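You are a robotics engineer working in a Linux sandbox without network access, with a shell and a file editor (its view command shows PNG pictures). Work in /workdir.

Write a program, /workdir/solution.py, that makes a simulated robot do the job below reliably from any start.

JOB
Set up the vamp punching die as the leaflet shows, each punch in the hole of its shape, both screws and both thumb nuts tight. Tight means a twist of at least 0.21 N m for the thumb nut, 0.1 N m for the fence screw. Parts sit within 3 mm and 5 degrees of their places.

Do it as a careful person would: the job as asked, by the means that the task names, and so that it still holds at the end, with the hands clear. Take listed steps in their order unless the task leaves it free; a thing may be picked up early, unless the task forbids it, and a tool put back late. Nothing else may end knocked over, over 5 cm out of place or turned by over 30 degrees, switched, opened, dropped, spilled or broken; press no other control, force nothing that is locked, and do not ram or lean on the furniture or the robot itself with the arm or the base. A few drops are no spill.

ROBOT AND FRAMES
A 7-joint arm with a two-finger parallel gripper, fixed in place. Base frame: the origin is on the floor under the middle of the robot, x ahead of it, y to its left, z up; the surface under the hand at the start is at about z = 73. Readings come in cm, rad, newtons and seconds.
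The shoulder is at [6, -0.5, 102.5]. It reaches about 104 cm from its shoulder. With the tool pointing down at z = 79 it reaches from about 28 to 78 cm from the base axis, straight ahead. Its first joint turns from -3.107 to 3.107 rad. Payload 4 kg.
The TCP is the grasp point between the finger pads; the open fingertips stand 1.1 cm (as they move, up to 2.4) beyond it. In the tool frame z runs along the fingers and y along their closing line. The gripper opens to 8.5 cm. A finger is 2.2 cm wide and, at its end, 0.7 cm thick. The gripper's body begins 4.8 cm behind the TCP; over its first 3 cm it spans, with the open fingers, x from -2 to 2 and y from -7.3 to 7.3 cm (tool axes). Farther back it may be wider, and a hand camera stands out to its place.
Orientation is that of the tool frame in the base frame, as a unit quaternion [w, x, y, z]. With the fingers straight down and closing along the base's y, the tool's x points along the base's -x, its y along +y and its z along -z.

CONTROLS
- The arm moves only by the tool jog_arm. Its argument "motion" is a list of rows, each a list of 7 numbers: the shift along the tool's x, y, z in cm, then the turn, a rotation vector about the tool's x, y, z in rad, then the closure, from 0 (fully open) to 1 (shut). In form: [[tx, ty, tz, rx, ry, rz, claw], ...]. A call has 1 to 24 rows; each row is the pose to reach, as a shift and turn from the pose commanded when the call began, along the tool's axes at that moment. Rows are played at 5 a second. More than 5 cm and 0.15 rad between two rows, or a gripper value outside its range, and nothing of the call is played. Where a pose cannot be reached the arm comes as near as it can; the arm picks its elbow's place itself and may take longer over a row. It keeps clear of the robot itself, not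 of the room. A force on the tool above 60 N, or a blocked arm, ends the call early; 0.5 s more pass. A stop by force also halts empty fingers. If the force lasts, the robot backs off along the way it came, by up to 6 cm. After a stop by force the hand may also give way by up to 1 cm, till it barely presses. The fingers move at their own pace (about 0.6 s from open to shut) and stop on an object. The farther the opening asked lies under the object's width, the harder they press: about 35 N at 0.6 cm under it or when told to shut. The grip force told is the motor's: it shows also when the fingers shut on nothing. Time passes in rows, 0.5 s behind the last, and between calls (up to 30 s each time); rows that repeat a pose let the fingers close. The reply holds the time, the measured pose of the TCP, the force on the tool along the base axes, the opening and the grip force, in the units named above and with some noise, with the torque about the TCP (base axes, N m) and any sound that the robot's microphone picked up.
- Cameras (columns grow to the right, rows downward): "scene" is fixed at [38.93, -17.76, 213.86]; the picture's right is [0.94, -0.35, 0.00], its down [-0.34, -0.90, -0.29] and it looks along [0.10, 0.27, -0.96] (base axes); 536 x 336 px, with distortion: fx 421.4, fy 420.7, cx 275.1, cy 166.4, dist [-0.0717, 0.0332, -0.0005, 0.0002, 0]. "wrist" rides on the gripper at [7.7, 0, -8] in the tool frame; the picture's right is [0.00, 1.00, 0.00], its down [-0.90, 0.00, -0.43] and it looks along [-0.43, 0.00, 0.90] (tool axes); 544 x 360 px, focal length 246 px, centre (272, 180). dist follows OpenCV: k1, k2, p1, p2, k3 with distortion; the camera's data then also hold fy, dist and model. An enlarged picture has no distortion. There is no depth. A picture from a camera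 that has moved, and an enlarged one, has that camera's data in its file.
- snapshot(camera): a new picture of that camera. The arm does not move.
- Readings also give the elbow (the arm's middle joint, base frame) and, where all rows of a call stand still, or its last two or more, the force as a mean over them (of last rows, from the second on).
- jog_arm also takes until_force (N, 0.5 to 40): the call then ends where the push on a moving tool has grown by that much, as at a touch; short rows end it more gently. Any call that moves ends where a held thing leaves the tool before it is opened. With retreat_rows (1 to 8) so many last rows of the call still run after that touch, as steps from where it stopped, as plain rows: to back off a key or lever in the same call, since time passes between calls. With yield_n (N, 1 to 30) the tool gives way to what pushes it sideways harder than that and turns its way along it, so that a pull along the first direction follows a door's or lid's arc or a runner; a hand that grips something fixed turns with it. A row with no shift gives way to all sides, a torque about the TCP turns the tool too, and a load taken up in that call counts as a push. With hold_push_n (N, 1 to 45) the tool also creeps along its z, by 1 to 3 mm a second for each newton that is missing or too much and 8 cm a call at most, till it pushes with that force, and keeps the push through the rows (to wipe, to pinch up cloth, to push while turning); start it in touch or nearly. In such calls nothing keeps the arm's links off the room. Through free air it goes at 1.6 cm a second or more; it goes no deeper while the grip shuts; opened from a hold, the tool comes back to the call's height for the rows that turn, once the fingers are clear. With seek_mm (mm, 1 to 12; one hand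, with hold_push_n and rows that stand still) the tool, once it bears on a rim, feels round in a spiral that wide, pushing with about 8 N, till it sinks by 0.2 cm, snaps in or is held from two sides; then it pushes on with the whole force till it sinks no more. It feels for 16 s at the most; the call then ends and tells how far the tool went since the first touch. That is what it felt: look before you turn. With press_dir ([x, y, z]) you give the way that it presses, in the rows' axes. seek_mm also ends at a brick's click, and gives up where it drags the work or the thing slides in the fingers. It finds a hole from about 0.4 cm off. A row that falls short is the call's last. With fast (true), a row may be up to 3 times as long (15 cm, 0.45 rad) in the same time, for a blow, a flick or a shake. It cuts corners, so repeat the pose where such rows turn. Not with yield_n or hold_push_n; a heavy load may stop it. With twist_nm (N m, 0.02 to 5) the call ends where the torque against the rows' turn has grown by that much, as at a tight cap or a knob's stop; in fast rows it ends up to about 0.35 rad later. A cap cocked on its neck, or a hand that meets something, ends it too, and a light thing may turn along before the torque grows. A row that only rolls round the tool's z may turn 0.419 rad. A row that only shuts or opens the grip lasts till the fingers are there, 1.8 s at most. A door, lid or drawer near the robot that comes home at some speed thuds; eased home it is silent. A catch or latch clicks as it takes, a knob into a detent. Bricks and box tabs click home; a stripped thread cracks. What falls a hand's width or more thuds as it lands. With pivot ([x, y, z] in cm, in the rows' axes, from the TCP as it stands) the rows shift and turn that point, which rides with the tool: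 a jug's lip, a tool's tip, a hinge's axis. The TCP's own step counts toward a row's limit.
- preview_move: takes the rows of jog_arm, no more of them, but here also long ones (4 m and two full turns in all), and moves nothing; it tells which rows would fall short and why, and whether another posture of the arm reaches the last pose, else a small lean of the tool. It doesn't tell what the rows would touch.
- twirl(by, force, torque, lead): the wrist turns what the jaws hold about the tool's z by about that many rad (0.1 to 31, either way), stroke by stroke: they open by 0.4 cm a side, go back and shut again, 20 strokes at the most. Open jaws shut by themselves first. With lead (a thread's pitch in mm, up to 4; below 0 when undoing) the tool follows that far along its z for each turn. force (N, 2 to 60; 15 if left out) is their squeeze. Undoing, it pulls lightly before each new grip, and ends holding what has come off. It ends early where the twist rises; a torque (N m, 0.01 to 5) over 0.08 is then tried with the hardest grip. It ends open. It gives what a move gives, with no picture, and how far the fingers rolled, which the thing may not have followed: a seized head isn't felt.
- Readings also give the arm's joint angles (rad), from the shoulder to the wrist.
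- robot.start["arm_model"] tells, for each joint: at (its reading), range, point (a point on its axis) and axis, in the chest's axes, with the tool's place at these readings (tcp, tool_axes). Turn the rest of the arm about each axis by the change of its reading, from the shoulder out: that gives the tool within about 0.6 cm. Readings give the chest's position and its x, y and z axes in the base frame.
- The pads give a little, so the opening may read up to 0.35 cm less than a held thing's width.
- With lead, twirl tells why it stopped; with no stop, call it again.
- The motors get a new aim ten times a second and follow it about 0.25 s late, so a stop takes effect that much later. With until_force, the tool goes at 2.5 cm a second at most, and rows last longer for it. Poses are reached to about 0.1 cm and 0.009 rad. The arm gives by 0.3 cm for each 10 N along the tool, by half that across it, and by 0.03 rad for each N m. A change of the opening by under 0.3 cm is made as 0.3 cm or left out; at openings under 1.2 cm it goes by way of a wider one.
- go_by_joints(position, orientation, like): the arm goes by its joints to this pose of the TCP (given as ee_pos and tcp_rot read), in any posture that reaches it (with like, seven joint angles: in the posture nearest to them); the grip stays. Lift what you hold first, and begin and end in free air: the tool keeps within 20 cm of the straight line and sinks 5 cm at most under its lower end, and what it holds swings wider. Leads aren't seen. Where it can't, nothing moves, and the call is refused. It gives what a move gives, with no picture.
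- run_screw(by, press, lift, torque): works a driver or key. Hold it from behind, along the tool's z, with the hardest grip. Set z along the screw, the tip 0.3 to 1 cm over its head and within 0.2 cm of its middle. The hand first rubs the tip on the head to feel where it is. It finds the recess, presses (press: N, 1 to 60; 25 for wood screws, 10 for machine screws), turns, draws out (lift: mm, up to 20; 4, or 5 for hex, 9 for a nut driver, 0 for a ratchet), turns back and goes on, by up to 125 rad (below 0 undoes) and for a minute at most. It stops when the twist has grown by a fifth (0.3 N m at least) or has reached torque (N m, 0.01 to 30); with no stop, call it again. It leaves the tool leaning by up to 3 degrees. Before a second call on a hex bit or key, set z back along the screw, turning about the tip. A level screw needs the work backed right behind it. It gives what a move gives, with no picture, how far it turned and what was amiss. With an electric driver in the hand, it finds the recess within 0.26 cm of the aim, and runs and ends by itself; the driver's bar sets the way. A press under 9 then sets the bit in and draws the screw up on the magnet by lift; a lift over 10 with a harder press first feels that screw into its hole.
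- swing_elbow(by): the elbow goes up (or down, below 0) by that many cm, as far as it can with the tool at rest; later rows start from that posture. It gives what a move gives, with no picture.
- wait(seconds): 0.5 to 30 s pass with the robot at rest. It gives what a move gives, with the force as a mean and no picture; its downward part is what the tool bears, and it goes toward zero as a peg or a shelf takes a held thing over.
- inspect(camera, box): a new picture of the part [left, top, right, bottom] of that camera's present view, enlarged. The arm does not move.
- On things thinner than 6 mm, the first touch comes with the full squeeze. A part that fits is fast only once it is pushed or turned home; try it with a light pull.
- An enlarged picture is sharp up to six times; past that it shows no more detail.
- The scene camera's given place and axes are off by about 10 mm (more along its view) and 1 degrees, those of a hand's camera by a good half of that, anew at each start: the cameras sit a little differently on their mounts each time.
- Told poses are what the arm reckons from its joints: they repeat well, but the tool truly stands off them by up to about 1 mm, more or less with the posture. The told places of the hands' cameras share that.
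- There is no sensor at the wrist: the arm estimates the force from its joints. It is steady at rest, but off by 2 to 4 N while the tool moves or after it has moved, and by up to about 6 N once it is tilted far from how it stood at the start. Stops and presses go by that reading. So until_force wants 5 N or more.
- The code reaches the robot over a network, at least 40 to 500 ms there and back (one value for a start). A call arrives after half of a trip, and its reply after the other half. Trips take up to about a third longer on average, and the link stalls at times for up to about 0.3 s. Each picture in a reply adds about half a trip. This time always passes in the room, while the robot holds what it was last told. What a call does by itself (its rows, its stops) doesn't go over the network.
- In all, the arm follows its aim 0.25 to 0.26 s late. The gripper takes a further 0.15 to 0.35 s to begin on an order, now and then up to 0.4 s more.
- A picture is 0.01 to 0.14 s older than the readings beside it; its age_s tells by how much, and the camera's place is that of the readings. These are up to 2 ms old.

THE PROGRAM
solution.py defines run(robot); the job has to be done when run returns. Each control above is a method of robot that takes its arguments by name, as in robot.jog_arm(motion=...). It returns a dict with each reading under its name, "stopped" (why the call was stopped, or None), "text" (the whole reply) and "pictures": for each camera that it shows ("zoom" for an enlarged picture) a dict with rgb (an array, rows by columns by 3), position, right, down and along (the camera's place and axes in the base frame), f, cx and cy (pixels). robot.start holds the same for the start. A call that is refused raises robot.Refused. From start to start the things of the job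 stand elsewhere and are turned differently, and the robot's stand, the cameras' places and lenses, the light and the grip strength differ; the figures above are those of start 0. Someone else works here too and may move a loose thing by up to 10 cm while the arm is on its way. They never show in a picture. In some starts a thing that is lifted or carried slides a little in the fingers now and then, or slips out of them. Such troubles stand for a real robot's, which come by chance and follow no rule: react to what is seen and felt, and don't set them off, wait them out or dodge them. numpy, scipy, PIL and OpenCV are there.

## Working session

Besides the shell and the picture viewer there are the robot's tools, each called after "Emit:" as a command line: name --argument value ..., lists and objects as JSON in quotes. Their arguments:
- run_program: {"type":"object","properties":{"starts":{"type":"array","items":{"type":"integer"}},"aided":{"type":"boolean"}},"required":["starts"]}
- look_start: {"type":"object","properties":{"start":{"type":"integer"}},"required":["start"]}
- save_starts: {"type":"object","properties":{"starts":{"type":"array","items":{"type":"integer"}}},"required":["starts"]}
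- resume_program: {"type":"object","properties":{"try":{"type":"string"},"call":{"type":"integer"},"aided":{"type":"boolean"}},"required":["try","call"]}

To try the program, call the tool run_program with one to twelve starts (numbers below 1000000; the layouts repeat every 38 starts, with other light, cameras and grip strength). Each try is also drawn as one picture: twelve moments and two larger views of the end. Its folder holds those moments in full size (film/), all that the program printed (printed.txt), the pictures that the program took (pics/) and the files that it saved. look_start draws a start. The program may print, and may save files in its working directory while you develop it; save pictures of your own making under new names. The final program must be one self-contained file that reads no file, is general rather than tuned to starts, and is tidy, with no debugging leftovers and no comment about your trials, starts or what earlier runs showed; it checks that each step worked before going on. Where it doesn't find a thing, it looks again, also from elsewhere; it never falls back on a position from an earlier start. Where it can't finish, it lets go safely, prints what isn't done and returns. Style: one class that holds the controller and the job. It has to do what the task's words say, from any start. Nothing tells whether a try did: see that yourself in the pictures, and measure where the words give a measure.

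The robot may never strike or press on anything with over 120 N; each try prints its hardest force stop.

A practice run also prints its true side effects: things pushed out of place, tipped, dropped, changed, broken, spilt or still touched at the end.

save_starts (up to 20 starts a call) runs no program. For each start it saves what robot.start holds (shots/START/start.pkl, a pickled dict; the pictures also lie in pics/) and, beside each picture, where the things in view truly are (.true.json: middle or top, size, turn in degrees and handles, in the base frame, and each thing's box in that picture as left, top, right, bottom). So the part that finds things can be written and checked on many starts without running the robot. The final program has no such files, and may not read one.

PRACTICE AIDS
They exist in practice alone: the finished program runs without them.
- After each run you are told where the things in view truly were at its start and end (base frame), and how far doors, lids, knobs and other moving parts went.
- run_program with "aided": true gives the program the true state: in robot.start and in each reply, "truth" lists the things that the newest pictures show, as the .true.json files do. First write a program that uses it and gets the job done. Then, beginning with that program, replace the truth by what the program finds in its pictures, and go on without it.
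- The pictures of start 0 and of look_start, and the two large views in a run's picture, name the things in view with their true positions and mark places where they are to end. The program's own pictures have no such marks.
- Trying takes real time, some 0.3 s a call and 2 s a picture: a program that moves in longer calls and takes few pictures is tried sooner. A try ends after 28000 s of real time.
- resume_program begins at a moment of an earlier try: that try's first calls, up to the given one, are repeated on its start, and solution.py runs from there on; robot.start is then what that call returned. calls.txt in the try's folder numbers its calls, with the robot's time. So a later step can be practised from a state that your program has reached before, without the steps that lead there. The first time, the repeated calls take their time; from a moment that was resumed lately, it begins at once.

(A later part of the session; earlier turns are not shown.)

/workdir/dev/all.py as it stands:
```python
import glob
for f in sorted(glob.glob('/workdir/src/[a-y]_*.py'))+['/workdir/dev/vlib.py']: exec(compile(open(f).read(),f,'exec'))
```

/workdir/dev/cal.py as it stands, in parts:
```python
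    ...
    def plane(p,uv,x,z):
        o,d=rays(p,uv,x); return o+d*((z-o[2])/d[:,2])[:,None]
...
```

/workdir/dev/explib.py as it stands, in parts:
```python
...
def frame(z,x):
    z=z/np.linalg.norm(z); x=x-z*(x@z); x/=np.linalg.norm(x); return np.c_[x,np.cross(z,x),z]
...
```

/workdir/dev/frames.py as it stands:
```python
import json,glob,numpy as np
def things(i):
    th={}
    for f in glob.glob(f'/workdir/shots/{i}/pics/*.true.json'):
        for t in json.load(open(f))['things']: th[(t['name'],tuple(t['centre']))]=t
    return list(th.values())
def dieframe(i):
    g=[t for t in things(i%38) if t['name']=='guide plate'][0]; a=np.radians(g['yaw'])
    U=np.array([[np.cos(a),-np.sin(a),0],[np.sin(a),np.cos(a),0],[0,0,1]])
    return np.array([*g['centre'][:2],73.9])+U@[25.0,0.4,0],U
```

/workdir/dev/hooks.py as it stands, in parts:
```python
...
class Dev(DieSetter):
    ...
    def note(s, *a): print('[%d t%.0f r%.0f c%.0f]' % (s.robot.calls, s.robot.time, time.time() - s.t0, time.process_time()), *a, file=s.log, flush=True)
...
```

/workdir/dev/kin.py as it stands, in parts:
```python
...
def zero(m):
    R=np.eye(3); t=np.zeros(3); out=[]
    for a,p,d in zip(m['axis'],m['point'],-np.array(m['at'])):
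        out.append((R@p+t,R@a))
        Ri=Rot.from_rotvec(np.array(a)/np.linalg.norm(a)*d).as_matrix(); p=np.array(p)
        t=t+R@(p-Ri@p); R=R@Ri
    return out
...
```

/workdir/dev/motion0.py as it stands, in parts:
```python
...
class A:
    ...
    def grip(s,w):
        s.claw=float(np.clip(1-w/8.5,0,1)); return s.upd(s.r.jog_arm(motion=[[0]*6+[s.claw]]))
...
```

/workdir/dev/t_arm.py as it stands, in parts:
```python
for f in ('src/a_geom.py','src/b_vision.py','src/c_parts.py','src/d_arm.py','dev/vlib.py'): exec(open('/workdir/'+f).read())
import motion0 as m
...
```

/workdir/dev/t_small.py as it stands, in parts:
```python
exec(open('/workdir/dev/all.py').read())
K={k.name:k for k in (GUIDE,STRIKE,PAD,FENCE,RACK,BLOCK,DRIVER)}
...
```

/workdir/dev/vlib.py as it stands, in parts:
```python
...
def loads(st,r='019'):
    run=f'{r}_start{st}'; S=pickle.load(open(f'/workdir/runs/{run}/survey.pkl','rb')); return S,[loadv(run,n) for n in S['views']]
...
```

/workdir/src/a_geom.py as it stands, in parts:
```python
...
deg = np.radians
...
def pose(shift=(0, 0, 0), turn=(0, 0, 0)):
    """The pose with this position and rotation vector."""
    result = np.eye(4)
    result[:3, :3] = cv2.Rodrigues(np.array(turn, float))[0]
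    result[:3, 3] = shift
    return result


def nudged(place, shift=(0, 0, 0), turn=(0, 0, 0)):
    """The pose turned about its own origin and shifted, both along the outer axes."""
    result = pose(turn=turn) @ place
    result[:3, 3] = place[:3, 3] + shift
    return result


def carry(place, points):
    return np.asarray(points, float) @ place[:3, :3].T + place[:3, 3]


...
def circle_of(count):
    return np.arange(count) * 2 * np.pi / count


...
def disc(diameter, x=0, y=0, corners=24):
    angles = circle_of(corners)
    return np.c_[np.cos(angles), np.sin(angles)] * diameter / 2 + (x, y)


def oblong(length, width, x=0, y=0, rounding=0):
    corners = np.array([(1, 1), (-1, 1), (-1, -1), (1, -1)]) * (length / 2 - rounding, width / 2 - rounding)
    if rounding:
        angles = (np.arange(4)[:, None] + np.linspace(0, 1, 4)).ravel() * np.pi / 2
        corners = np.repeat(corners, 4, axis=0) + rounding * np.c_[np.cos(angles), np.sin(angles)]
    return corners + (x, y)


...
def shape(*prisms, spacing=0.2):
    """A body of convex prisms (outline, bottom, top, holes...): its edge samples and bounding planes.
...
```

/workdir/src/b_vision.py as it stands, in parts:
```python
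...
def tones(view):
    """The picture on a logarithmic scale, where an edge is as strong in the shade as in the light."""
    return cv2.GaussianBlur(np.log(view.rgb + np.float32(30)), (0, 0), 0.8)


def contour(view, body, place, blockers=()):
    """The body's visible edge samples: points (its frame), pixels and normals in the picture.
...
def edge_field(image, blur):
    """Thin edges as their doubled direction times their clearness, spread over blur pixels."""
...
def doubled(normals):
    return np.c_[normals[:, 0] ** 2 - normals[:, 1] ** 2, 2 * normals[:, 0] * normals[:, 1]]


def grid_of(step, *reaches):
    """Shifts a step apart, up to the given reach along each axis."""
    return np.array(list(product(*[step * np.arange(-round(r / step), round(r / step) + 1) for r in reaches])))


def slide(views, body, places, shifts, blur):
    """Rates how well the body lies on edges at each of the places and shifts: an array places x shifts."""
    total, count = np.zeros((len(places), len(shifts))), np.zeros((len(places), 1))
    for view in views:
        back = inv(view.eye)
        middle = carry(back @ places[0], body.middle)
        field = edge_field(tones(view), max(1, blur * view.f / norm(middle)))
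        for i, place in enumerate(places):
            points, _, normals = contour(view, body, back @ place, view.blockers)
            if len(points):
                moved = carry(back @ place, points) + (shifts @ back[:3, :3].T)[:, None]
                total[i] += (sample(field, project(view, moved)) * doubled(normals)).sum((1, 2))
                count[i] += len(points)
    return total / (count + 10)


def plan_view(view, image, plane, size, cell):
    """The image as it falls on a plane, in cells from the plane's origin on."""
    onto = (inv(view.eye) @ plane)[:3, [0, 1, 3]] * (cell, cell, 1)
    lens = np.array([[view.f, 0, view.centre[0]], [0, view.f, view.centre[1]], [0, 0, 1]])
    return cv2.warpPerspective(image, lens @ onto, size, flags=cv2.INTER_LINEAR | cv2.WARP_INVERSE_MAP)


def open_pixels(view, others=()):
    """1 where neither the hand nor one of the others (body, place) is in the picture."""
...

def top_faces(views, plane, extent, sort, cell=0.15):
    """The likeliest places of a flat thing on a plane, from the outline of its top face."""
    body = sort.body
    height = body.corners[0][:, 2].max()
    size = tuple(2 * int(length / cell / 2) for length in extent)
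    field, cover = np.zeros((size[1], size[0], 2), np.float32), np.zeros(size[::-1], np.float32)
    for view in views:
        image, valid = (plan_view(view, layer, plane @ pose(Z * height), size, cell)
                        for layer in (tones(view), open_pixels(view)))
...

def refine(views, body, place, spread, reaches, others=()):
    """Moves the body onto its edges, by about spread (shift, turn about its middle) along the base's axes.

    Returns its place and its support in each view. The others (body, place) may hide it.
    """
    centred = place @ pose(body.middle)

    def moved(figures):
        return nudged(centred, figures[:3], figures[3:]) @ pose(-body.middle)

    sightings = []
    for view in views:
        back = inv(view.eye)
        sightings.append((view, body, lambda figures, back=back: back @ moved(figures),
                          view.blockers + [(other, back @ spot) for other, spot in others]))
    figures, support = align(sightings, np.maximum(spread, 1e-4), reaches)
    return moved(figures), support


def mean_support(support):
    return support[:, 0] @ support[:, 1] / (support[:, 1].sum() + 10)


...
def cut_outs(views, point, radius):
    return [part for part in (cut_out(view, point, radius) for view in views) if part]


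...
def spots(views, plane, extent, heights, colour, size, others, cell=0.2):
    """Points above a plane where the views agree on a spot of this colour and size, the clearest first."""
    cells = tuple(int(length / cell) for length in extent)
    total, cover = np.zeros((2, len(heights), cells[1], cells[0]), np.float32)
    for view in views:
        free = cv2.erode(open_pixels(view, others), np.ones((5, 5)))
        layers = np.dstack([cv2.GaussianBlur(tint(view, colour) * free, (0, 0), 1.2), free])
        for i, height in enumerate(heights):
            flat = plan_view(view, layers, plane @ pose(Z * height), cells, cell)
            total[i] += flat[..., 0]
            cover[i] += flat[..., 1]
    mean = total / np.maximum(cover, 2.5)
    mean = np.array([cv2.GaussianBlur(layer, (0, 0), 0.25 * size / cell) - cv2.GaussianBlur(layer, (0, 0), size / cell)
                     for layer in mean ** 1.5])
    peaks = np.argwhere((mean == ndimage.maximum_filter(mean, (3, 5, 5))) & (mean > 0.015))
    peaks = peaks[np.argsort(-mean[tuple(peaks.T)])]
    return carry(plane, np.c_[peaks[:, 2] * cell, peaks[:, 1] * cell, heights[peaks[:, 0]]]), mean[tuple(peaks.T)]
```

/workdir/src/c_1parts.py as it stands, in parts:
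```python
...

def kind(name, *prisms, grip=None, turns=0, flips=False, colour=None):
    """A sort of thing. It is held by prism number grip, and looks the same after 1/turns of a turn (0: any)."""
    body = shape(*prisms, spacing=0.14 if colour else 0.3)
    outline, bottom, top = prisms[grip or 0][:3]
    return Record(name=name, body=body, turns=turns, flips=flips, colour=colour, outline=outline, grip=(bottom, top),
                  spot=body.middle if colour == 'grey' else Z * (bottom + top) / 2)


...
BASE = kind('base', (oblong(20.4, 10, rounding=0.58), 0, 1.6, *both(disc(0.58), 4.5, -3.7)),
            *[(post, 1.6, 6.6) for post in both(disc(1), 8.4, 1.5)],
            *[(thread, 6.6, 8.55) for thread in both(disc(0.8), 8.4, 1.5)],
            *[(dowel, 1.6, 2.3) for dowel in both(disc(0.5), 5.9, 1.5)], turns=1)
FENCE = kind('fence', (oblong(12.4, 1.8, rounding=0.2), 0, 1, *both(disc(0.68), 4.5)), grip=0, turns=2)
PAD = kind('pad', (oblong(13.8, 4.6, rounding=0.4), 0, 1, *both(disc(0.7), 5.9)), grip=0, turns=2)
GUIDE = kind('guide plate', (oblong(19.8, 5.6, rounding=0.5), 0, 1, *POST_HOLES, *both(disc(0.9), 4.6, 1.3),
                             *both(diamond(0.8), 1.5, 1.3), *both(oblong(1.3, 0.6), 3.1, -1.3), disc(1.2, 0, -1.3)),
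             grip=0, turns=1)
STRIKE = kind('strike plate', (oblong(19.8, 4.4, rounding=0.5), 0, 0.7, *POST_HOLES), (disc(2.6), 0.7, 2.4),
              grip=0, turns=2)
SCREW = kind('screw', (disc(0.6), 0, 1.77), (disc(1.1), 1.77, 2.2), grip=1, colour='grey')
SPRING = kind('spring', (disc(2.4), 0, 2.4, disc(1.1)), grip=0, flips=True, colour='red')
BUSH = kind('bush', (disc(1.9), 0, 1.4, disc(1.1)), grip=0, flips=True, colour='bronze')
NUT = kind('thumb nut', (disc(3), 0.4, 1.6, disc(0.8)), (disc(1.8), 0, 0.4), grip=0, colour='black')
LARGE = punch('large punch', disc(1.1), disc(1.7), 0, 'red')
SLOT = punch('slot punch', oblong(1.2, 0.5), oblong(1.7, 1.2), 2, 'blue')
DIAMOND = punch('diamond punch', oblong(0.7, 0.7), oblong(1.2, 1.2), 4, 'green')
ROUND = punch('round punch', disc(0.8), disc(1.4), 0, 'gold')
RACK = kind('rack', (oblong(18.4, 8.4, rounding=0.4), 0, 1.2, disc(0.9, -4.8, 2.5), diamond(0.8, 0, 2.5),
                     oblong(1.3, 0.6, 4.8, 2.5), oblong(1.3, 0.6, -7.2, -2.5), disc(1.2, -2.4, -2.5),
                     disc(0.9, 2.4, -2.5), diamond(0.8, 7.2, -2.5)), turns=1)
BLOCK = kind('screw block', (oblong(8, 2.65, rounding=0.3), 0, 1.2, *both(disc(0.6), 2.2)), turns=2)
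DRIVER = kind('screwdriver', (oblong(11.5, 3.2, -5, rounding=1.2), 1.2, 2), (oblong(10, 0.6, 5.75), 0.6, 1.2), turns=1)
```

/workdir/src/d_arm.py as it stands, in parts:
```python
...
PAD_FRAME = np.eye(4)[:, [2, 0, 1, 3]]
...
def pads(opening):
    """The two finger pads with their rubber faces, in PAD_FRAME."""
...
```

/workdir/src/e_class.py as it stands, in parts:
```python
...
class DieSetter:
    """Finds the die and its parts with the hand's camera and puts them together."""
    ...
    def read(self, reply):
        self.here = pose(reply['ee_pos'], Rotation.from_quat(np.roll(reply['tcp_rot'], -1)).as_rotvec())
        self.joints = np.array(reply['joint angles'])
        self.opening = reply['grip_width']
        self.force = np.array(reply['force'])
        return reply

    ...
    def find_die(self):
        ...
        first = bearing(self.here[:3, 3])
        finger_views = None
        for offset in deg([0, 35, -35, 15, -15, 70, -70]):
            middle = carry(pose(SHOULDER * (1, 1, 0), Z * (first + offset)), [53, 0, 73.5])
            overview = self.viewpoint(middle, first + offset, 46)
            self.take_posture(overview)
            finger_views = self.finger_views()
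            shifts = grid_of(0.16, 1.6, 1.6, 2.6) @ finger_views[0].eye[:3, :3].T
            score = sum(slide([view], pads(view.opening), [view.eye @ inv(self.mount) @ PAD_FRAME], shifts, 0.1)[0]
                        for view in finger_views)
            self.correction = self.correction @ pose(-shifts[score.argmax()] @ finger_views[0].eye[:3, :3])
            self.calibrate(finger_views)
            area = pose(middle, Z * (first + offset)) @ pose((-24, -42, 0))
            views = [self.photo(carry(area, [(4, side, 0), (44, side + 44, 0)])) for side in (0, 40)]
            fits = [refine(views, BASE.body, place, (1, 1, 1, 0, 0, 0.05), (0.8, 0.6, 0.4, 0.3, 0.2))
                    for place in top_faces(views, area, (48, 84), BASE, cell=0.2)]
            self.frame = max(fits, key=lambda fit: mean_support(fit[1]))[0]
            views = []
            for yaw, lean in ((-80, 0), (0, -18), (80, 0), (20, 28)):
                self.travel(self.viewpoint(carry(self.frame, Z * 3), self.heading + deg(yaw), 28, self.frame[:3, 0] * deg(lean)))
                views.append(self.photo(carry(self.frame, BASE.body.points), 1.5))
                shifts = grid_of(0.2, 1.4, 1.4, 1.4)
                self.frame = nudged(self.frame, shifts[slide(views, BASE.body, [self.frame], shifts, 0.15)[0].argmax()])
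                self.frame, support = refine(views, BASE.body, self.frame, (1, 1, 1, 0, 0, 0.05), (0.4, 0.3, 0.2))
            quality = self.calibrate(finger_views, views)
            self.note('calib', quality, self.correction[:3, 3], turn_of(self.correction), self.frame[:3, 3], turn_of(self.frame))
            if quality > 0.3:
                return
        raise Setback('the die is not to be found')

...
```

View /workdir/m0.png

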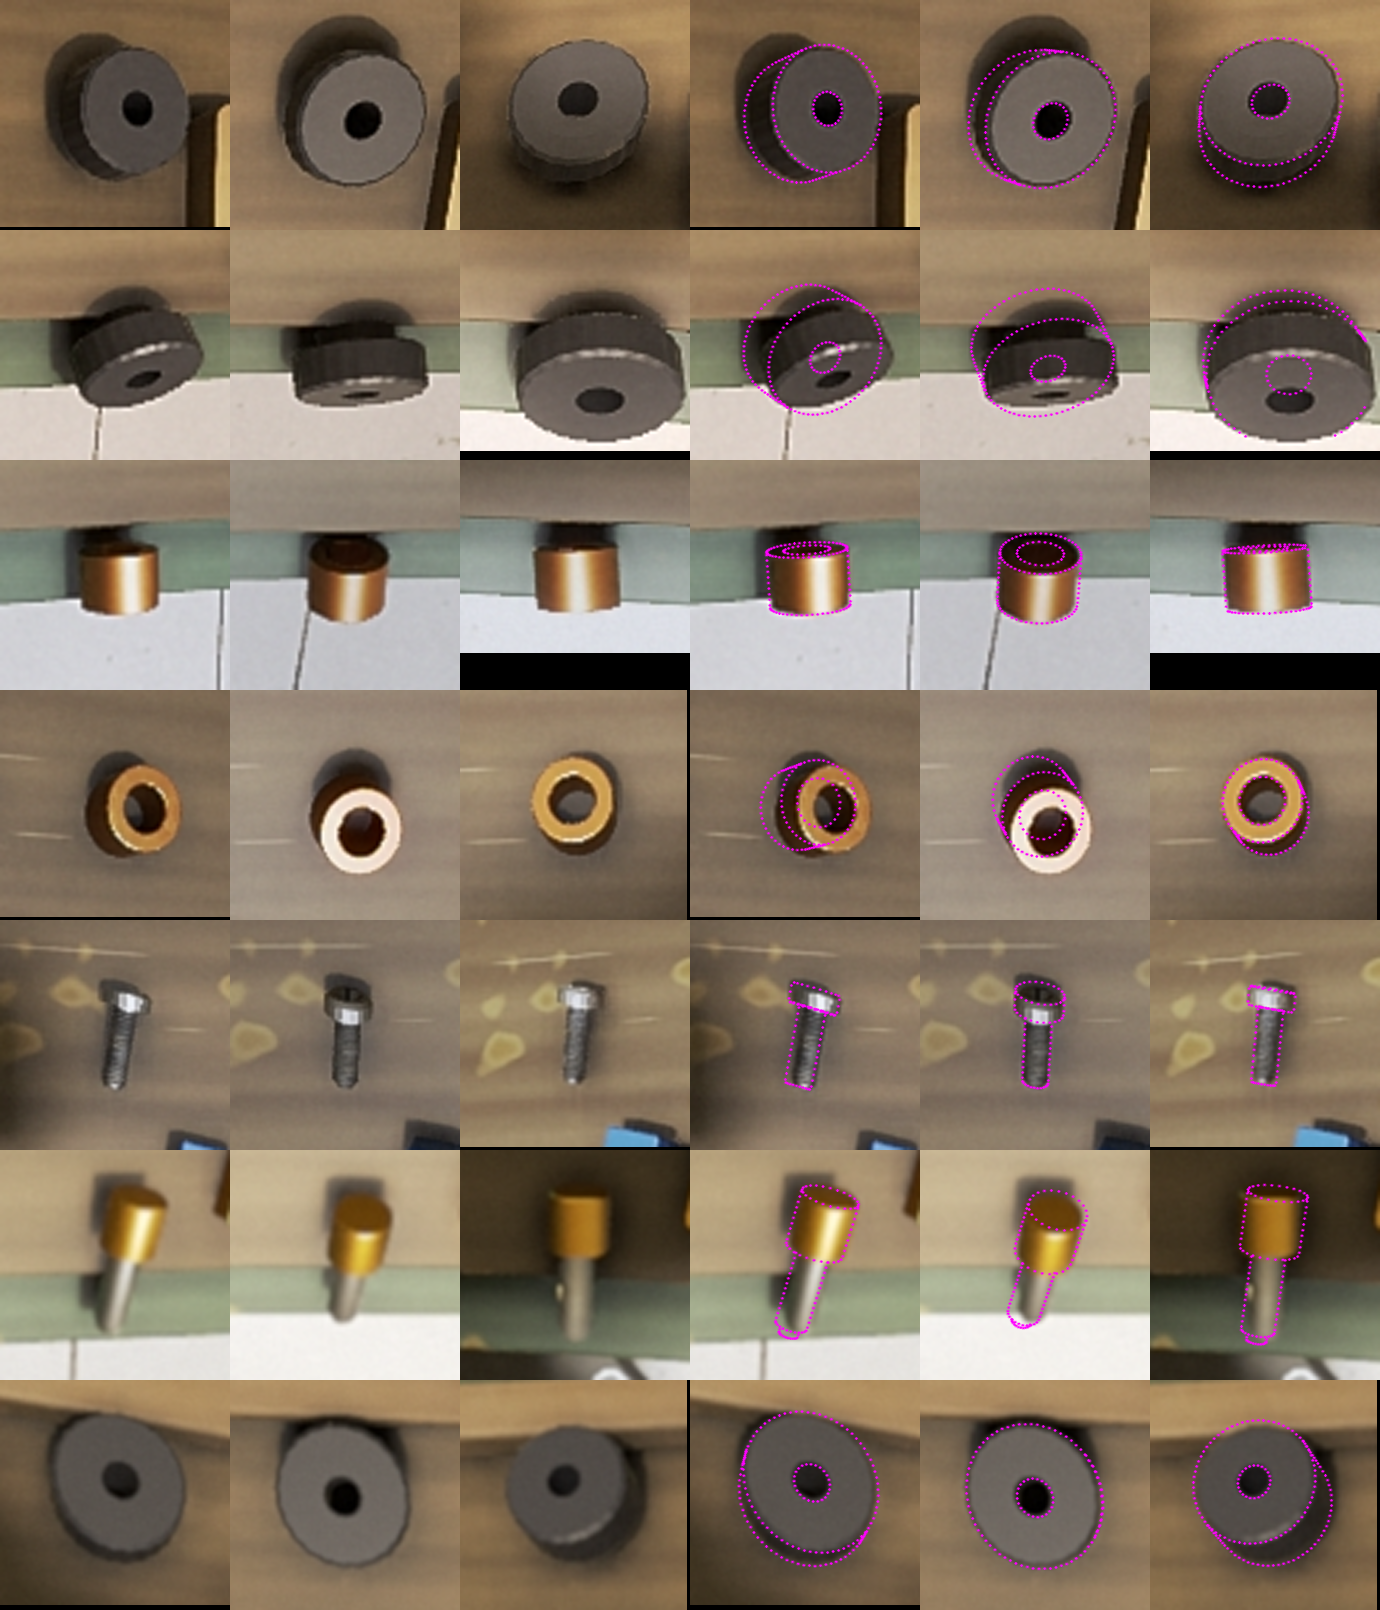

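```bash
cd /workdir && cat > src/c_search.py <<'EOF'


# ---------------------------------------------------------------- heights

CELL = 0.1


def relief(middle, bodies, under=None):
    """A map of how high the bodies (body, place) stand over each cell round the middle, added to another map."""
    corner = under.corner if under else middle[:2] - 55
    heights = under.heights.copy() if under else np.full((1100, 1100), middle[2] - 0.9, np.float32)
    for body, place in bodies:
        for corners, planes in zip(body.corners, body.hulls):
            cells = (carry(place, corners)[:, :2] - corner) / CELL
            window = tuple(slice(*np.clip((low, high + 2), 0, len(heights)).astype(int))
                           for low, high in zip(cells.min(0), cells.max(0)))
            x, y = (axis * CELL + start for axis, start in zip(np.ogrid[window], corner))
            top, bottom = np.inf, -np.inf
            for a, b, c, d in planes @ inv(place):
                level = -(a * x + b * y + d) / (c if abs(c) > 1e-4 else 1e-4)
                top, bottom = (np.minimum(top, level), bottom) if c >= -1e-4 else (top, np.maximum(bottom, level))
            heights[window] = np.maximum(heights[window], np.where(top >= bottom, top, 0))
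    return Record(corner=corner, heights=heights)


def widened(ground, margin):
    """The map with everything on it grown sideways by the margin, or shrunk if that is below zero."""
    size = 2 * round(abs(margin) / CELL) + 1
    grow = cv2.dilate if margin > 0 else cv2.erode
    return Record(corner=ground.corner,
                  heights=grow(ground.heights, cv2.getStructuringElement(cv2.MORPH_ELLIPSE, (size, size))))


def height_at(ground, points):
    cells = ((points[..., :2] - ground.corner) / CELL + 0.5).astype(int).clip(0, len(ground.heights) - 1)
    return ground.heights[cells[..., 0], cells[..., 1]]


def sunk(ground, points):
    """How far the deepest of the points lies under the map's surface."""
    return (height_at(ground, points) - points[..., 2]).max(-1)


# ---------------------------------------------------------------- recognising parts

def attitudes(sort, tilts):
    """Ways that a part may be turned, with its axis at these angles from upright."""
    result = []
    for tilt in tilts:
        steps = 32 if np.sin(tilt) < 0.1 else 4 if np.sin(tilt) > 0.98 else 16
        spins = circle_of(steps)[:steps // sort.turns] if sort.turns else [0]
        result += [pose(turn=Z * heading) @ pose(turn=Y * tilt) @ pose(turn=Z * spin)
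                   for heading in circle_of(max(1, round(24 * np.sin(tilt)))) for spin in spins]
    return result


def recognise(views, sort, spot, tilts, ground, others):
    """How well the views bear out a small part that rests on the ground near the spot, and its pose."""
    views = cut_outs(views, spot, 5)
    places = [pose(spot) @ turn @ pose(-sort.spot) for turn in attitudes(sort, deg(tilts))]
    shifts = np.tile(grid_of(0.16, 0.8, 0.8, 0), (len(places), 1, 1))
    for place, shift in zip(places, shifts):
        shift[:, 2] = sunk(ground, carry(place, sort.body.points[::3]) + shift[:, None])
    scores = slide(views, sort.body, places, shifts, 0.11)
    fits = []
    for i in np.argsort(-scores.max(1))[:4]:
        place, support = refine(views, sort.body, nudged(places[i], shifts[i, scores[i].argmax()]),
                                (0.3, 0.3, 0.1, 0.15, 0.15, 0.2), (0.25, 0.18, 0.12, 0.08), others)
        afloat = abs(sunk(ground, carry(place, sort.body.points)))
        fits.append((mean_support(support) - 0.2 * max(0, afloat - 0.25), place))
    return max(fits, key=lambda fit: fit[0])
EOF
python3 - <<'EOF'
s=open('src/b_vision.py').read()
s=s.replace('''    """Rates how well the body lies on edges at each of the places and shifts: an array places x shifts."""
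    total, count = np.zeros((len(places), len(shifts))), np.zeros((len(places), 1))
''','''    """Rates how well the body lies on edges at each of the places, moved by each of that place's shifts."""
    total, count = np.zeros(np.shape(shifts)[:2]), np.zeros((len(places), 1))
''').replace("(shifts @ back[:3, :3].T)[:, None]","(shifts[i] @ back[:3, :3].T)[:, None]")
s=s.replace('''def plan_view(''','''def best_shift(views, body, place, shifts, blur):
    return shifts[slide(views, body, [place], [shifts], blur).argmax()]


def plan_view(''')
a=s.index("def top_faces"); b=s.index("def refine")
s=s[:a]+'''def plan_edges(views, plane, extent, cell):
    """The edges that the views agree on in a plane."""
    size = tuple(2 * int(length / cell) for length in extent)
    field, cover = np.zeros((size[1], size[0], 2), np.float32), np.zeros(size[::-1], np.float32)
    for view in views:
        image, valid = (plan_view(view, layer, plane, size, cell / 2) for layer in (tones(view), open_pixels(view)))
        valid = cv2.erode(valid, np.ones((7, 7))) > 0.99
        field += edge_field(image, 1.6) * valid[..., None]
        cover += valid
    field = cv2.resize(field / (cover + 0.3)[..., None], None, fx=0.5, fy=0.5, interpolation=cv2.INTER_AREA)
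    return Record(field=field, plane=plane @ pose((cell / 4, cell / 4, 0)), cell=cell)


def outline_matches(edges, sort):
    """The likeliest places of a flat thing whose top face lies in the plane of these edges."""
    body, height = sort.body, sort.grip[1]
    rim = (abs(body.points[:, 2] - height) < 1e-6) & (body.face_b[:, 2] > 0.5)
    points, normals = body.points[rim] / edges.cell, np.cross(body.along[rim], Z)
    half = int(norm(points[:, :2], axis=1).max()) + 2
    field = np.pad(edges.field, ((half, half), (half, half), (0, 0)))
    best, best_angle = np.zeros((2, *edges.field.shape[:2]))
    for angle in np.arange(0, np.pi * (2 if sort.turns == 1 else 1), 1.5 / half):
        turn = pose(turn=Z * angle)
        x, y = np.round(carry(turn, points)[:, :2] + half).astype(int).T
        pattern = np.zeros((2 * half + 1, 2 * half + 1, 2), np.float32)
        np.add.at(pattern, (y, x), doubled(carry(turn, normals)) / len(points))
        score = cv2.matchTemplate(field, pattern, cv2.TM_CCORR)
        best_angle[score > best] = angle
        best = np.maximum(best, score)
    peaks = np.argwhere(best == ndimage.maximum_filter(best, 7))
    return [edges.plane @ pose((x * edges.cell, y * edges.cell, -height), Z * (best_angle[y, x] + half_turn))
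            for y, x in peaks[np.argsort(-best[tuple(peaks.T)])[:6]]
            for half_turn in ((0, np.pi) if sort.turns == 1 else (0,))]


'''+s[b:]
s=s.replace("    return carry(plane, np.c_[peaks[:, 2] * cell, peaks[:, 1] * cell, heights[peaks[:, 0]]]), mean[tuple(peaks.T)]","    return carry(plane, np.c_[peaks[:, 2] * cell, peaks[:, 1] * cell, heights[peaks[:, 0]]])")
open('src/b_vision.py','w').write(s)

s=open('src/c_1parts.py').read()
s=s.replace("SCREW = kind('screw', (disc(0.6), 0, 1.77), (disc(1.1), 1.77, 2.2), grip=1, colour='grey')","SCREW = kind('screw', (disc(0.56), 0.1, 1.77), (disc(1.1), 1.77, 2.17), (disc(0.35), 0, 0.1), grip=1, colour='grey')")
s=s.replace("NUT = kind('thumb nut', (disc(3), 0.4, 1.6, disc(0.8)), (disc(1.8), 0, 0.4)","NUT = kind('thumb nut', (disc(3), 0.5, 1.6, disc(0.8)), (disc(1.8), 0, 0.5)")
s+='''BOARD = shape((oblong(88.8, 38.8, 0, -4), -0.9, 0), (oblong(88.8, 1.5, 0, 14.65), 0, 1.2), spacing=1)
FLOOR = shape((oblong(110, 9, 0, -29.7), -1, -0.9), spacing=99)
LEAFLET = shape(*[(oblong(52, 20, 1.5, 27 + 1.5 * step), 0, 5 + 4 * step) for step in range(7)], spacing=99)
'''
open('src/c_1parts.py','w').write(s)

s=open('src/e_class.py').read()
s=s.replace("""            score = sum(slide([view], pads(view.opening), [view.eye @ inv(self.mount) @ PAD_FRAME], shifts, 0.1)[0]
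""","""            score = sum(slide([view], pads(view.opening), [view.eye @ inv(self.mount) @ PAD_FRAME], [shifts], 0.1)
""")
s=s.replace("top_faces(views, area, (48, 84), BASE, cell=0.2)","outline_matches(plan_edges(views, area @ pose(Z * 2), (48, 84), 0.4), BASE)")
s=s.replace("""                shifts = grid_of(0.2, 1.4, 1.4, 1.4)
                self.frame = nudged(self.frame, shifts[slide(views, BASE.body, [self.frame], shifts, 0.15)[0].argmax()])
""","""                self.frame = nudged(self.frame, best_shift(views, BASE.body, self.frame, grid_of(0.2, 1.4, 1.4, 1.4), 0.15))
""")
s+='''
    def bodies(self, but=None):
        return [(thing.sort.body, thing.place) for thing in self.things if thing is not but]

    def find_flat(self, views, edges, sort):
        fits = []
        for place in outline_matches(edges, sort):
            seeing = [view for view in views if len(contour(view, sort.body, inv(view.eye) @ place)[0]) > 20]
            place, support = refine(seeing, sort.body, place, (0.5, 0.5, 0, 0, 0, 0.05), (0.4, 0.3, 0.15), self.bodies())
            fits.append((mean_support(support), place))
        score, place = max(fits, key=lambda fit: fit[0])
        self.note('flat', sort.name, round(score, 2), (inv(self.frame) @ place)[:3, 3])
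        if score > (0.25 if sort is DRIVER else 0.42):
            self.things.append(Record(sort=sort, place=place, score=score))

    def find_small(self, views, sort, count, ground):
        others = self.bodies()
        found = []
        width = np.ptp(sort.outline[:, 0])
        for spot in spots(views, self.frame @ pose((-48, -27, 0)), (96, 47), np.arange(-0.3, 4, 0.7), sort.colour, width,
                          others + [(FLOOR, self.frame)] * (sort is SCREW))[:count + 9]:
            if sum(score > sort.sure for score, _ in found) >= count:
                break
            if any(score > sort.sure and norm(carry(place, sort.spot)[:2] - spot[:2]) < width / 2 for score, place in found):
                continue
            uneven = np.ptp(height_at(ground, spot + grid_of(0.5, 2.5, 2.5, 0))) > 0.3
            found.append(recognise(views, sort, spot, (0, 82, 90, 180) + (20, 40, 60, 110) * uneven, ground, others))
        found.sort(key=lambda fit: -fit[0])
        self.note('small', sort.name, np.array([score for score, _ in found]))
        for score, place in found:
            middle = carry(place, sort.body.middle)
            apart = all(norm(carry(thing.place, thing.sort.body.middle) - middle) > 0.9 for thing in self.things)
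            if count and apart and score > 0.6 * sort.sure:
                self.things.append(Record(sort=sort, place=place, score=score))
                count -= 1

    def find_things(self, views):
        self.things = [Record(sort=BASE, place=self.frame)]
        edges = plan_edges(views, self.frame @ pose((-48, -27, 1)), (96, 47), 0.3)
        for sort in (GUIDE, RACK, STRIKE, PAD, FENCE, BLOCK, DRIVER):
            self.find_flat(views, edges, sort)
        ground = widened(relief(self.frame[:3, 3], [(BOARD, self.frame)] + self.bodies()), -0.15)
        for sort, count in ((SPRING, 2), (LARGE, 1), (SLOT, 2), (DIAMOND, 2), (ROUND, 2), (BUSH, 2), (NUT, 2), (SCREW, 2)):
            self.find_small(views, sort, count, ground)
'''
open('src/e_class.py','w').write(s)
s=open('src/c_1parts.py').read()
s=s.replace("colour=None):\n    \"\"\"A sort","colour=None, sure=0.42):\n    \"\"\"A sort").replace("grip=(bottom, top),","grip=(bottom, top), sure=sure,").replace("grip=1, colour='grey')","grip=1, colour='grey', sure=0.3)")
s=s.replace("(oblong(10, 0.6, 5.75), 0.6, 1.2)","(oblong(10, 0.6, 5.75), 0.6, 1.2)").replace("rounding=1.2), 1.2, 2)","rounding=1.2), 0.6, 1.2)")
open('src/c_1parts.py','w').write(s)
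EOF
cat >> dev/vlib.py <<'EOF'
def offline(S,quiet=False):
    s=DieSetter.__new__(DieSetter); s.frame=S['frame']; s.correction=S['correction']; s.told_mount=S['told_mount']
    s.notes=[]; s.note=(lambda *a: s.notes.append(a)) if quiet else (lambda *a: print(*a)); return s
def describe(s,t):
    D=inv(s.frame)@t.place; return '%s %.2f[%.1f,%.1f,%.2f t%.0f]'%(t.sort.name[:5],t.score,*D[:3,3],np.degrees(np.arccos(np.clip(D[2,2],-1,1))))
EOF
cat > dev/t_things.py <<'EOF'
exec(open('/workdir/dev/all.py').read())
for st in eval(sys.argv[1]):
    S,V=loads(st); t0=time.process_time(); s=offline(S,True); s.find_things(V)
    print(st,len(s.things),'%.0fs'%(time.process_time()-t0),'flat',[float(n[2]) for n in s.notes if n[0]=='flat'])
    print('   ',' '.join(n[1][:3]+str(np.round(n[2][:4],2)).replace('0.','.')+'n%d'%len(n[2]) for n in s.notes if n[0]=='small'))
    print('   ',' '.join(describe(s,t) for t in s.things[8:] if t.sort is SCREW or t.score<.42 or abs((inv(s.frame)@t.place)[2,3])>.12 or t.place[2,2]<.997))
    pickle.dump([(t.sort.name,t.place) for t in s.things],open(f'runs/019_start{st}/things.pkl','wb'))
EOF
export OPENBLAS_NUM_THREADS=1; python3 dev/t_things.py 0,2,4,9,10 & python3 dev/t_things.py 11,13,14,16,19 > /tmp/o2; wait; cat /tmp/o2
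```

```text
Traceback (most recent call last):
  File "/workdir/dev/t_things.py", line 3, in <module>
    S,V=loads(st); t0=time.process_time(); s=offline(S,True); s.find_things(V)
                                                              ~~~~~~~~~~~~~^^^
  File "/workdir/src/e_class.py", line 223, in find_things
    self.find_small(views, sort, count, ground)
    ~~~~~~~~~~~~~~~^^^^^^^^^^^^^^^^^^^^^^^^^^^^
  File "/workdir/src/e_class.py", line 206, in find_small
    found.append(recognise(views, sort, spot, (0, 82, 90, 180) + (20, 40, 60, 110) * uneven, ground, others))
                                                                 ~~~~~~~~~~~~~~~~~~^~~~~~~~
TypeError: can't multiply sequence by non-int of type 'numpy.bool'
Traceback (most recent call last):
  File "/workdir/dev/t_things.py", line 3, in <module>
    S,V=loads(st); t0=time.process_time(); s=offline(S,True); s.find_things(V)
                                                              ~~~~~~~~~~~~~^^^
  File "/workdir/src/e_class.py", line 223, in find_things
    self.find_small(views, sort, count, ground)
    ~~~~~~~~~~~~~~~^^^^^^^^^^^^^^^^^^^^^^^^^^^^
  File "/workdir/src/e_class.py", line 206, in find_small
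    found.append(recognise(views, sort, spot, (0, 82, 90, 180) + (20, 40, 60, 110) * uneven, ground, others))
                                                                 ~~~~~~~~~~~~~~~~~~^~~~~~~~
TypeError: can't multiply sequence by non-int of type 'numpy.bool'
```

```bash
cd /workdir && ls -la src dev && wc -l src/*.py
```

```text
dev:
total 104
drwxr-xr-x 2 agent agent 4096 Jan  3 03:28 .
drwxr-xr-x 8 agent agent 4096 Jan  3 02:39 ..
-rw-r--r-- 1 agent agent  131 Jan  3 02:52 all.py
-rw-r--r-- 1 agent agent 2019 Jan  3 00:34 cal.py
-rw-r--r-- 1 agent agent 6000 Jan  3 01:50 explib.py
-rw-r--r-- 1 agent agent  472 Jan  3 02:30 frames.py
-rw-r--r-- 1 agent agent  730 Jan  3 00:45 handpic.py
-rw-r--r-- 1 agent agent 1322 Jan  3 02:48 hooks.py
-rw-r--r-- 1 agent agent  897 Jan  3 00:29 kin.py
-rw-r--r-- 1 agent agent 1665 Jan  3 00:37 meas.py
-rw-r--r-- 1 agent agent  601 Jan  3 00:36 mont.py
-rw-r--r-- 1 agent agent 3615 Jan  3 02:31 motion0.py
-rw-r--r-- 1 agent agent 1097 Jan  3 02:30 rect.py
-rw-r--r-- 1 agent agent  247 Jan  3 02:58 run_collect.py
-rw-r--r-- 1 agent agent  620 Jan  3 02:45 t_arm.py
-rw-r--r-- 1 agent agent 2025 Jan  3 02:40 t_cal.py
-rw-r--r-- 1 agent agent 1515 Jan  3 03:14 t_col.py
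-rw-r--r-- 1 agent agent 2195 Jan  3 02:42 t_dims.py
-rw-r--r-- 1 agent agent  810 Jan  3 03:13 t_find.py
-rw-r--r-- 1 agent agent  837 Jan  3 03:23 t_plates.py
-rw-r--r-- 1 agent agent 1244 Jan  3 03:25 t_small.py
-rw-r--r-- 1 agent agent  913 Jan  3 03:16 t_spots.py
-rw-r--r-- 1 agent agent  655 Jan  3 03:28 t_things.py
-rw-r--r-- 1 agent agent 4261 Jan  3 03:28 vlib.py

src:
total 60
drwxr-xr-x 2 agent agent  4096 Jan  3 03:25 .
drwxr-xr-x 8 agent agent  4096 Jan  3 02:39 ..
-rw-r--r-- 1 agent agent  5000 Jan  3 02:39 a_geom.py
-rw-r--r-- 1 agent agent 13245 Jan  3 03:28 b_vision.py
-rwxr-xr-x 1 agent agent   195 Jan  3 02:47 build.sh
-rw-r--r-- 1 agent agent  3271 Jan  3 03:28 c_1parts.py
-rw-r--r-- 1 agent agent  3591 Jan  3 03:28 c_search.py
-rw-r--r-- 1 agent agent  3953 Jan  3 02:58 d_arm.py
-rw-r--r-- 1 agent agent 11621 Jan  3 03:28 e_class.py
  131 src/a_geom.py
  260 src/b_vision.py
   48 src/c_1parts.py
   71 src/c_search.py
   86 src/d_arm.py
  223 src/e_class.py
  819 total
```

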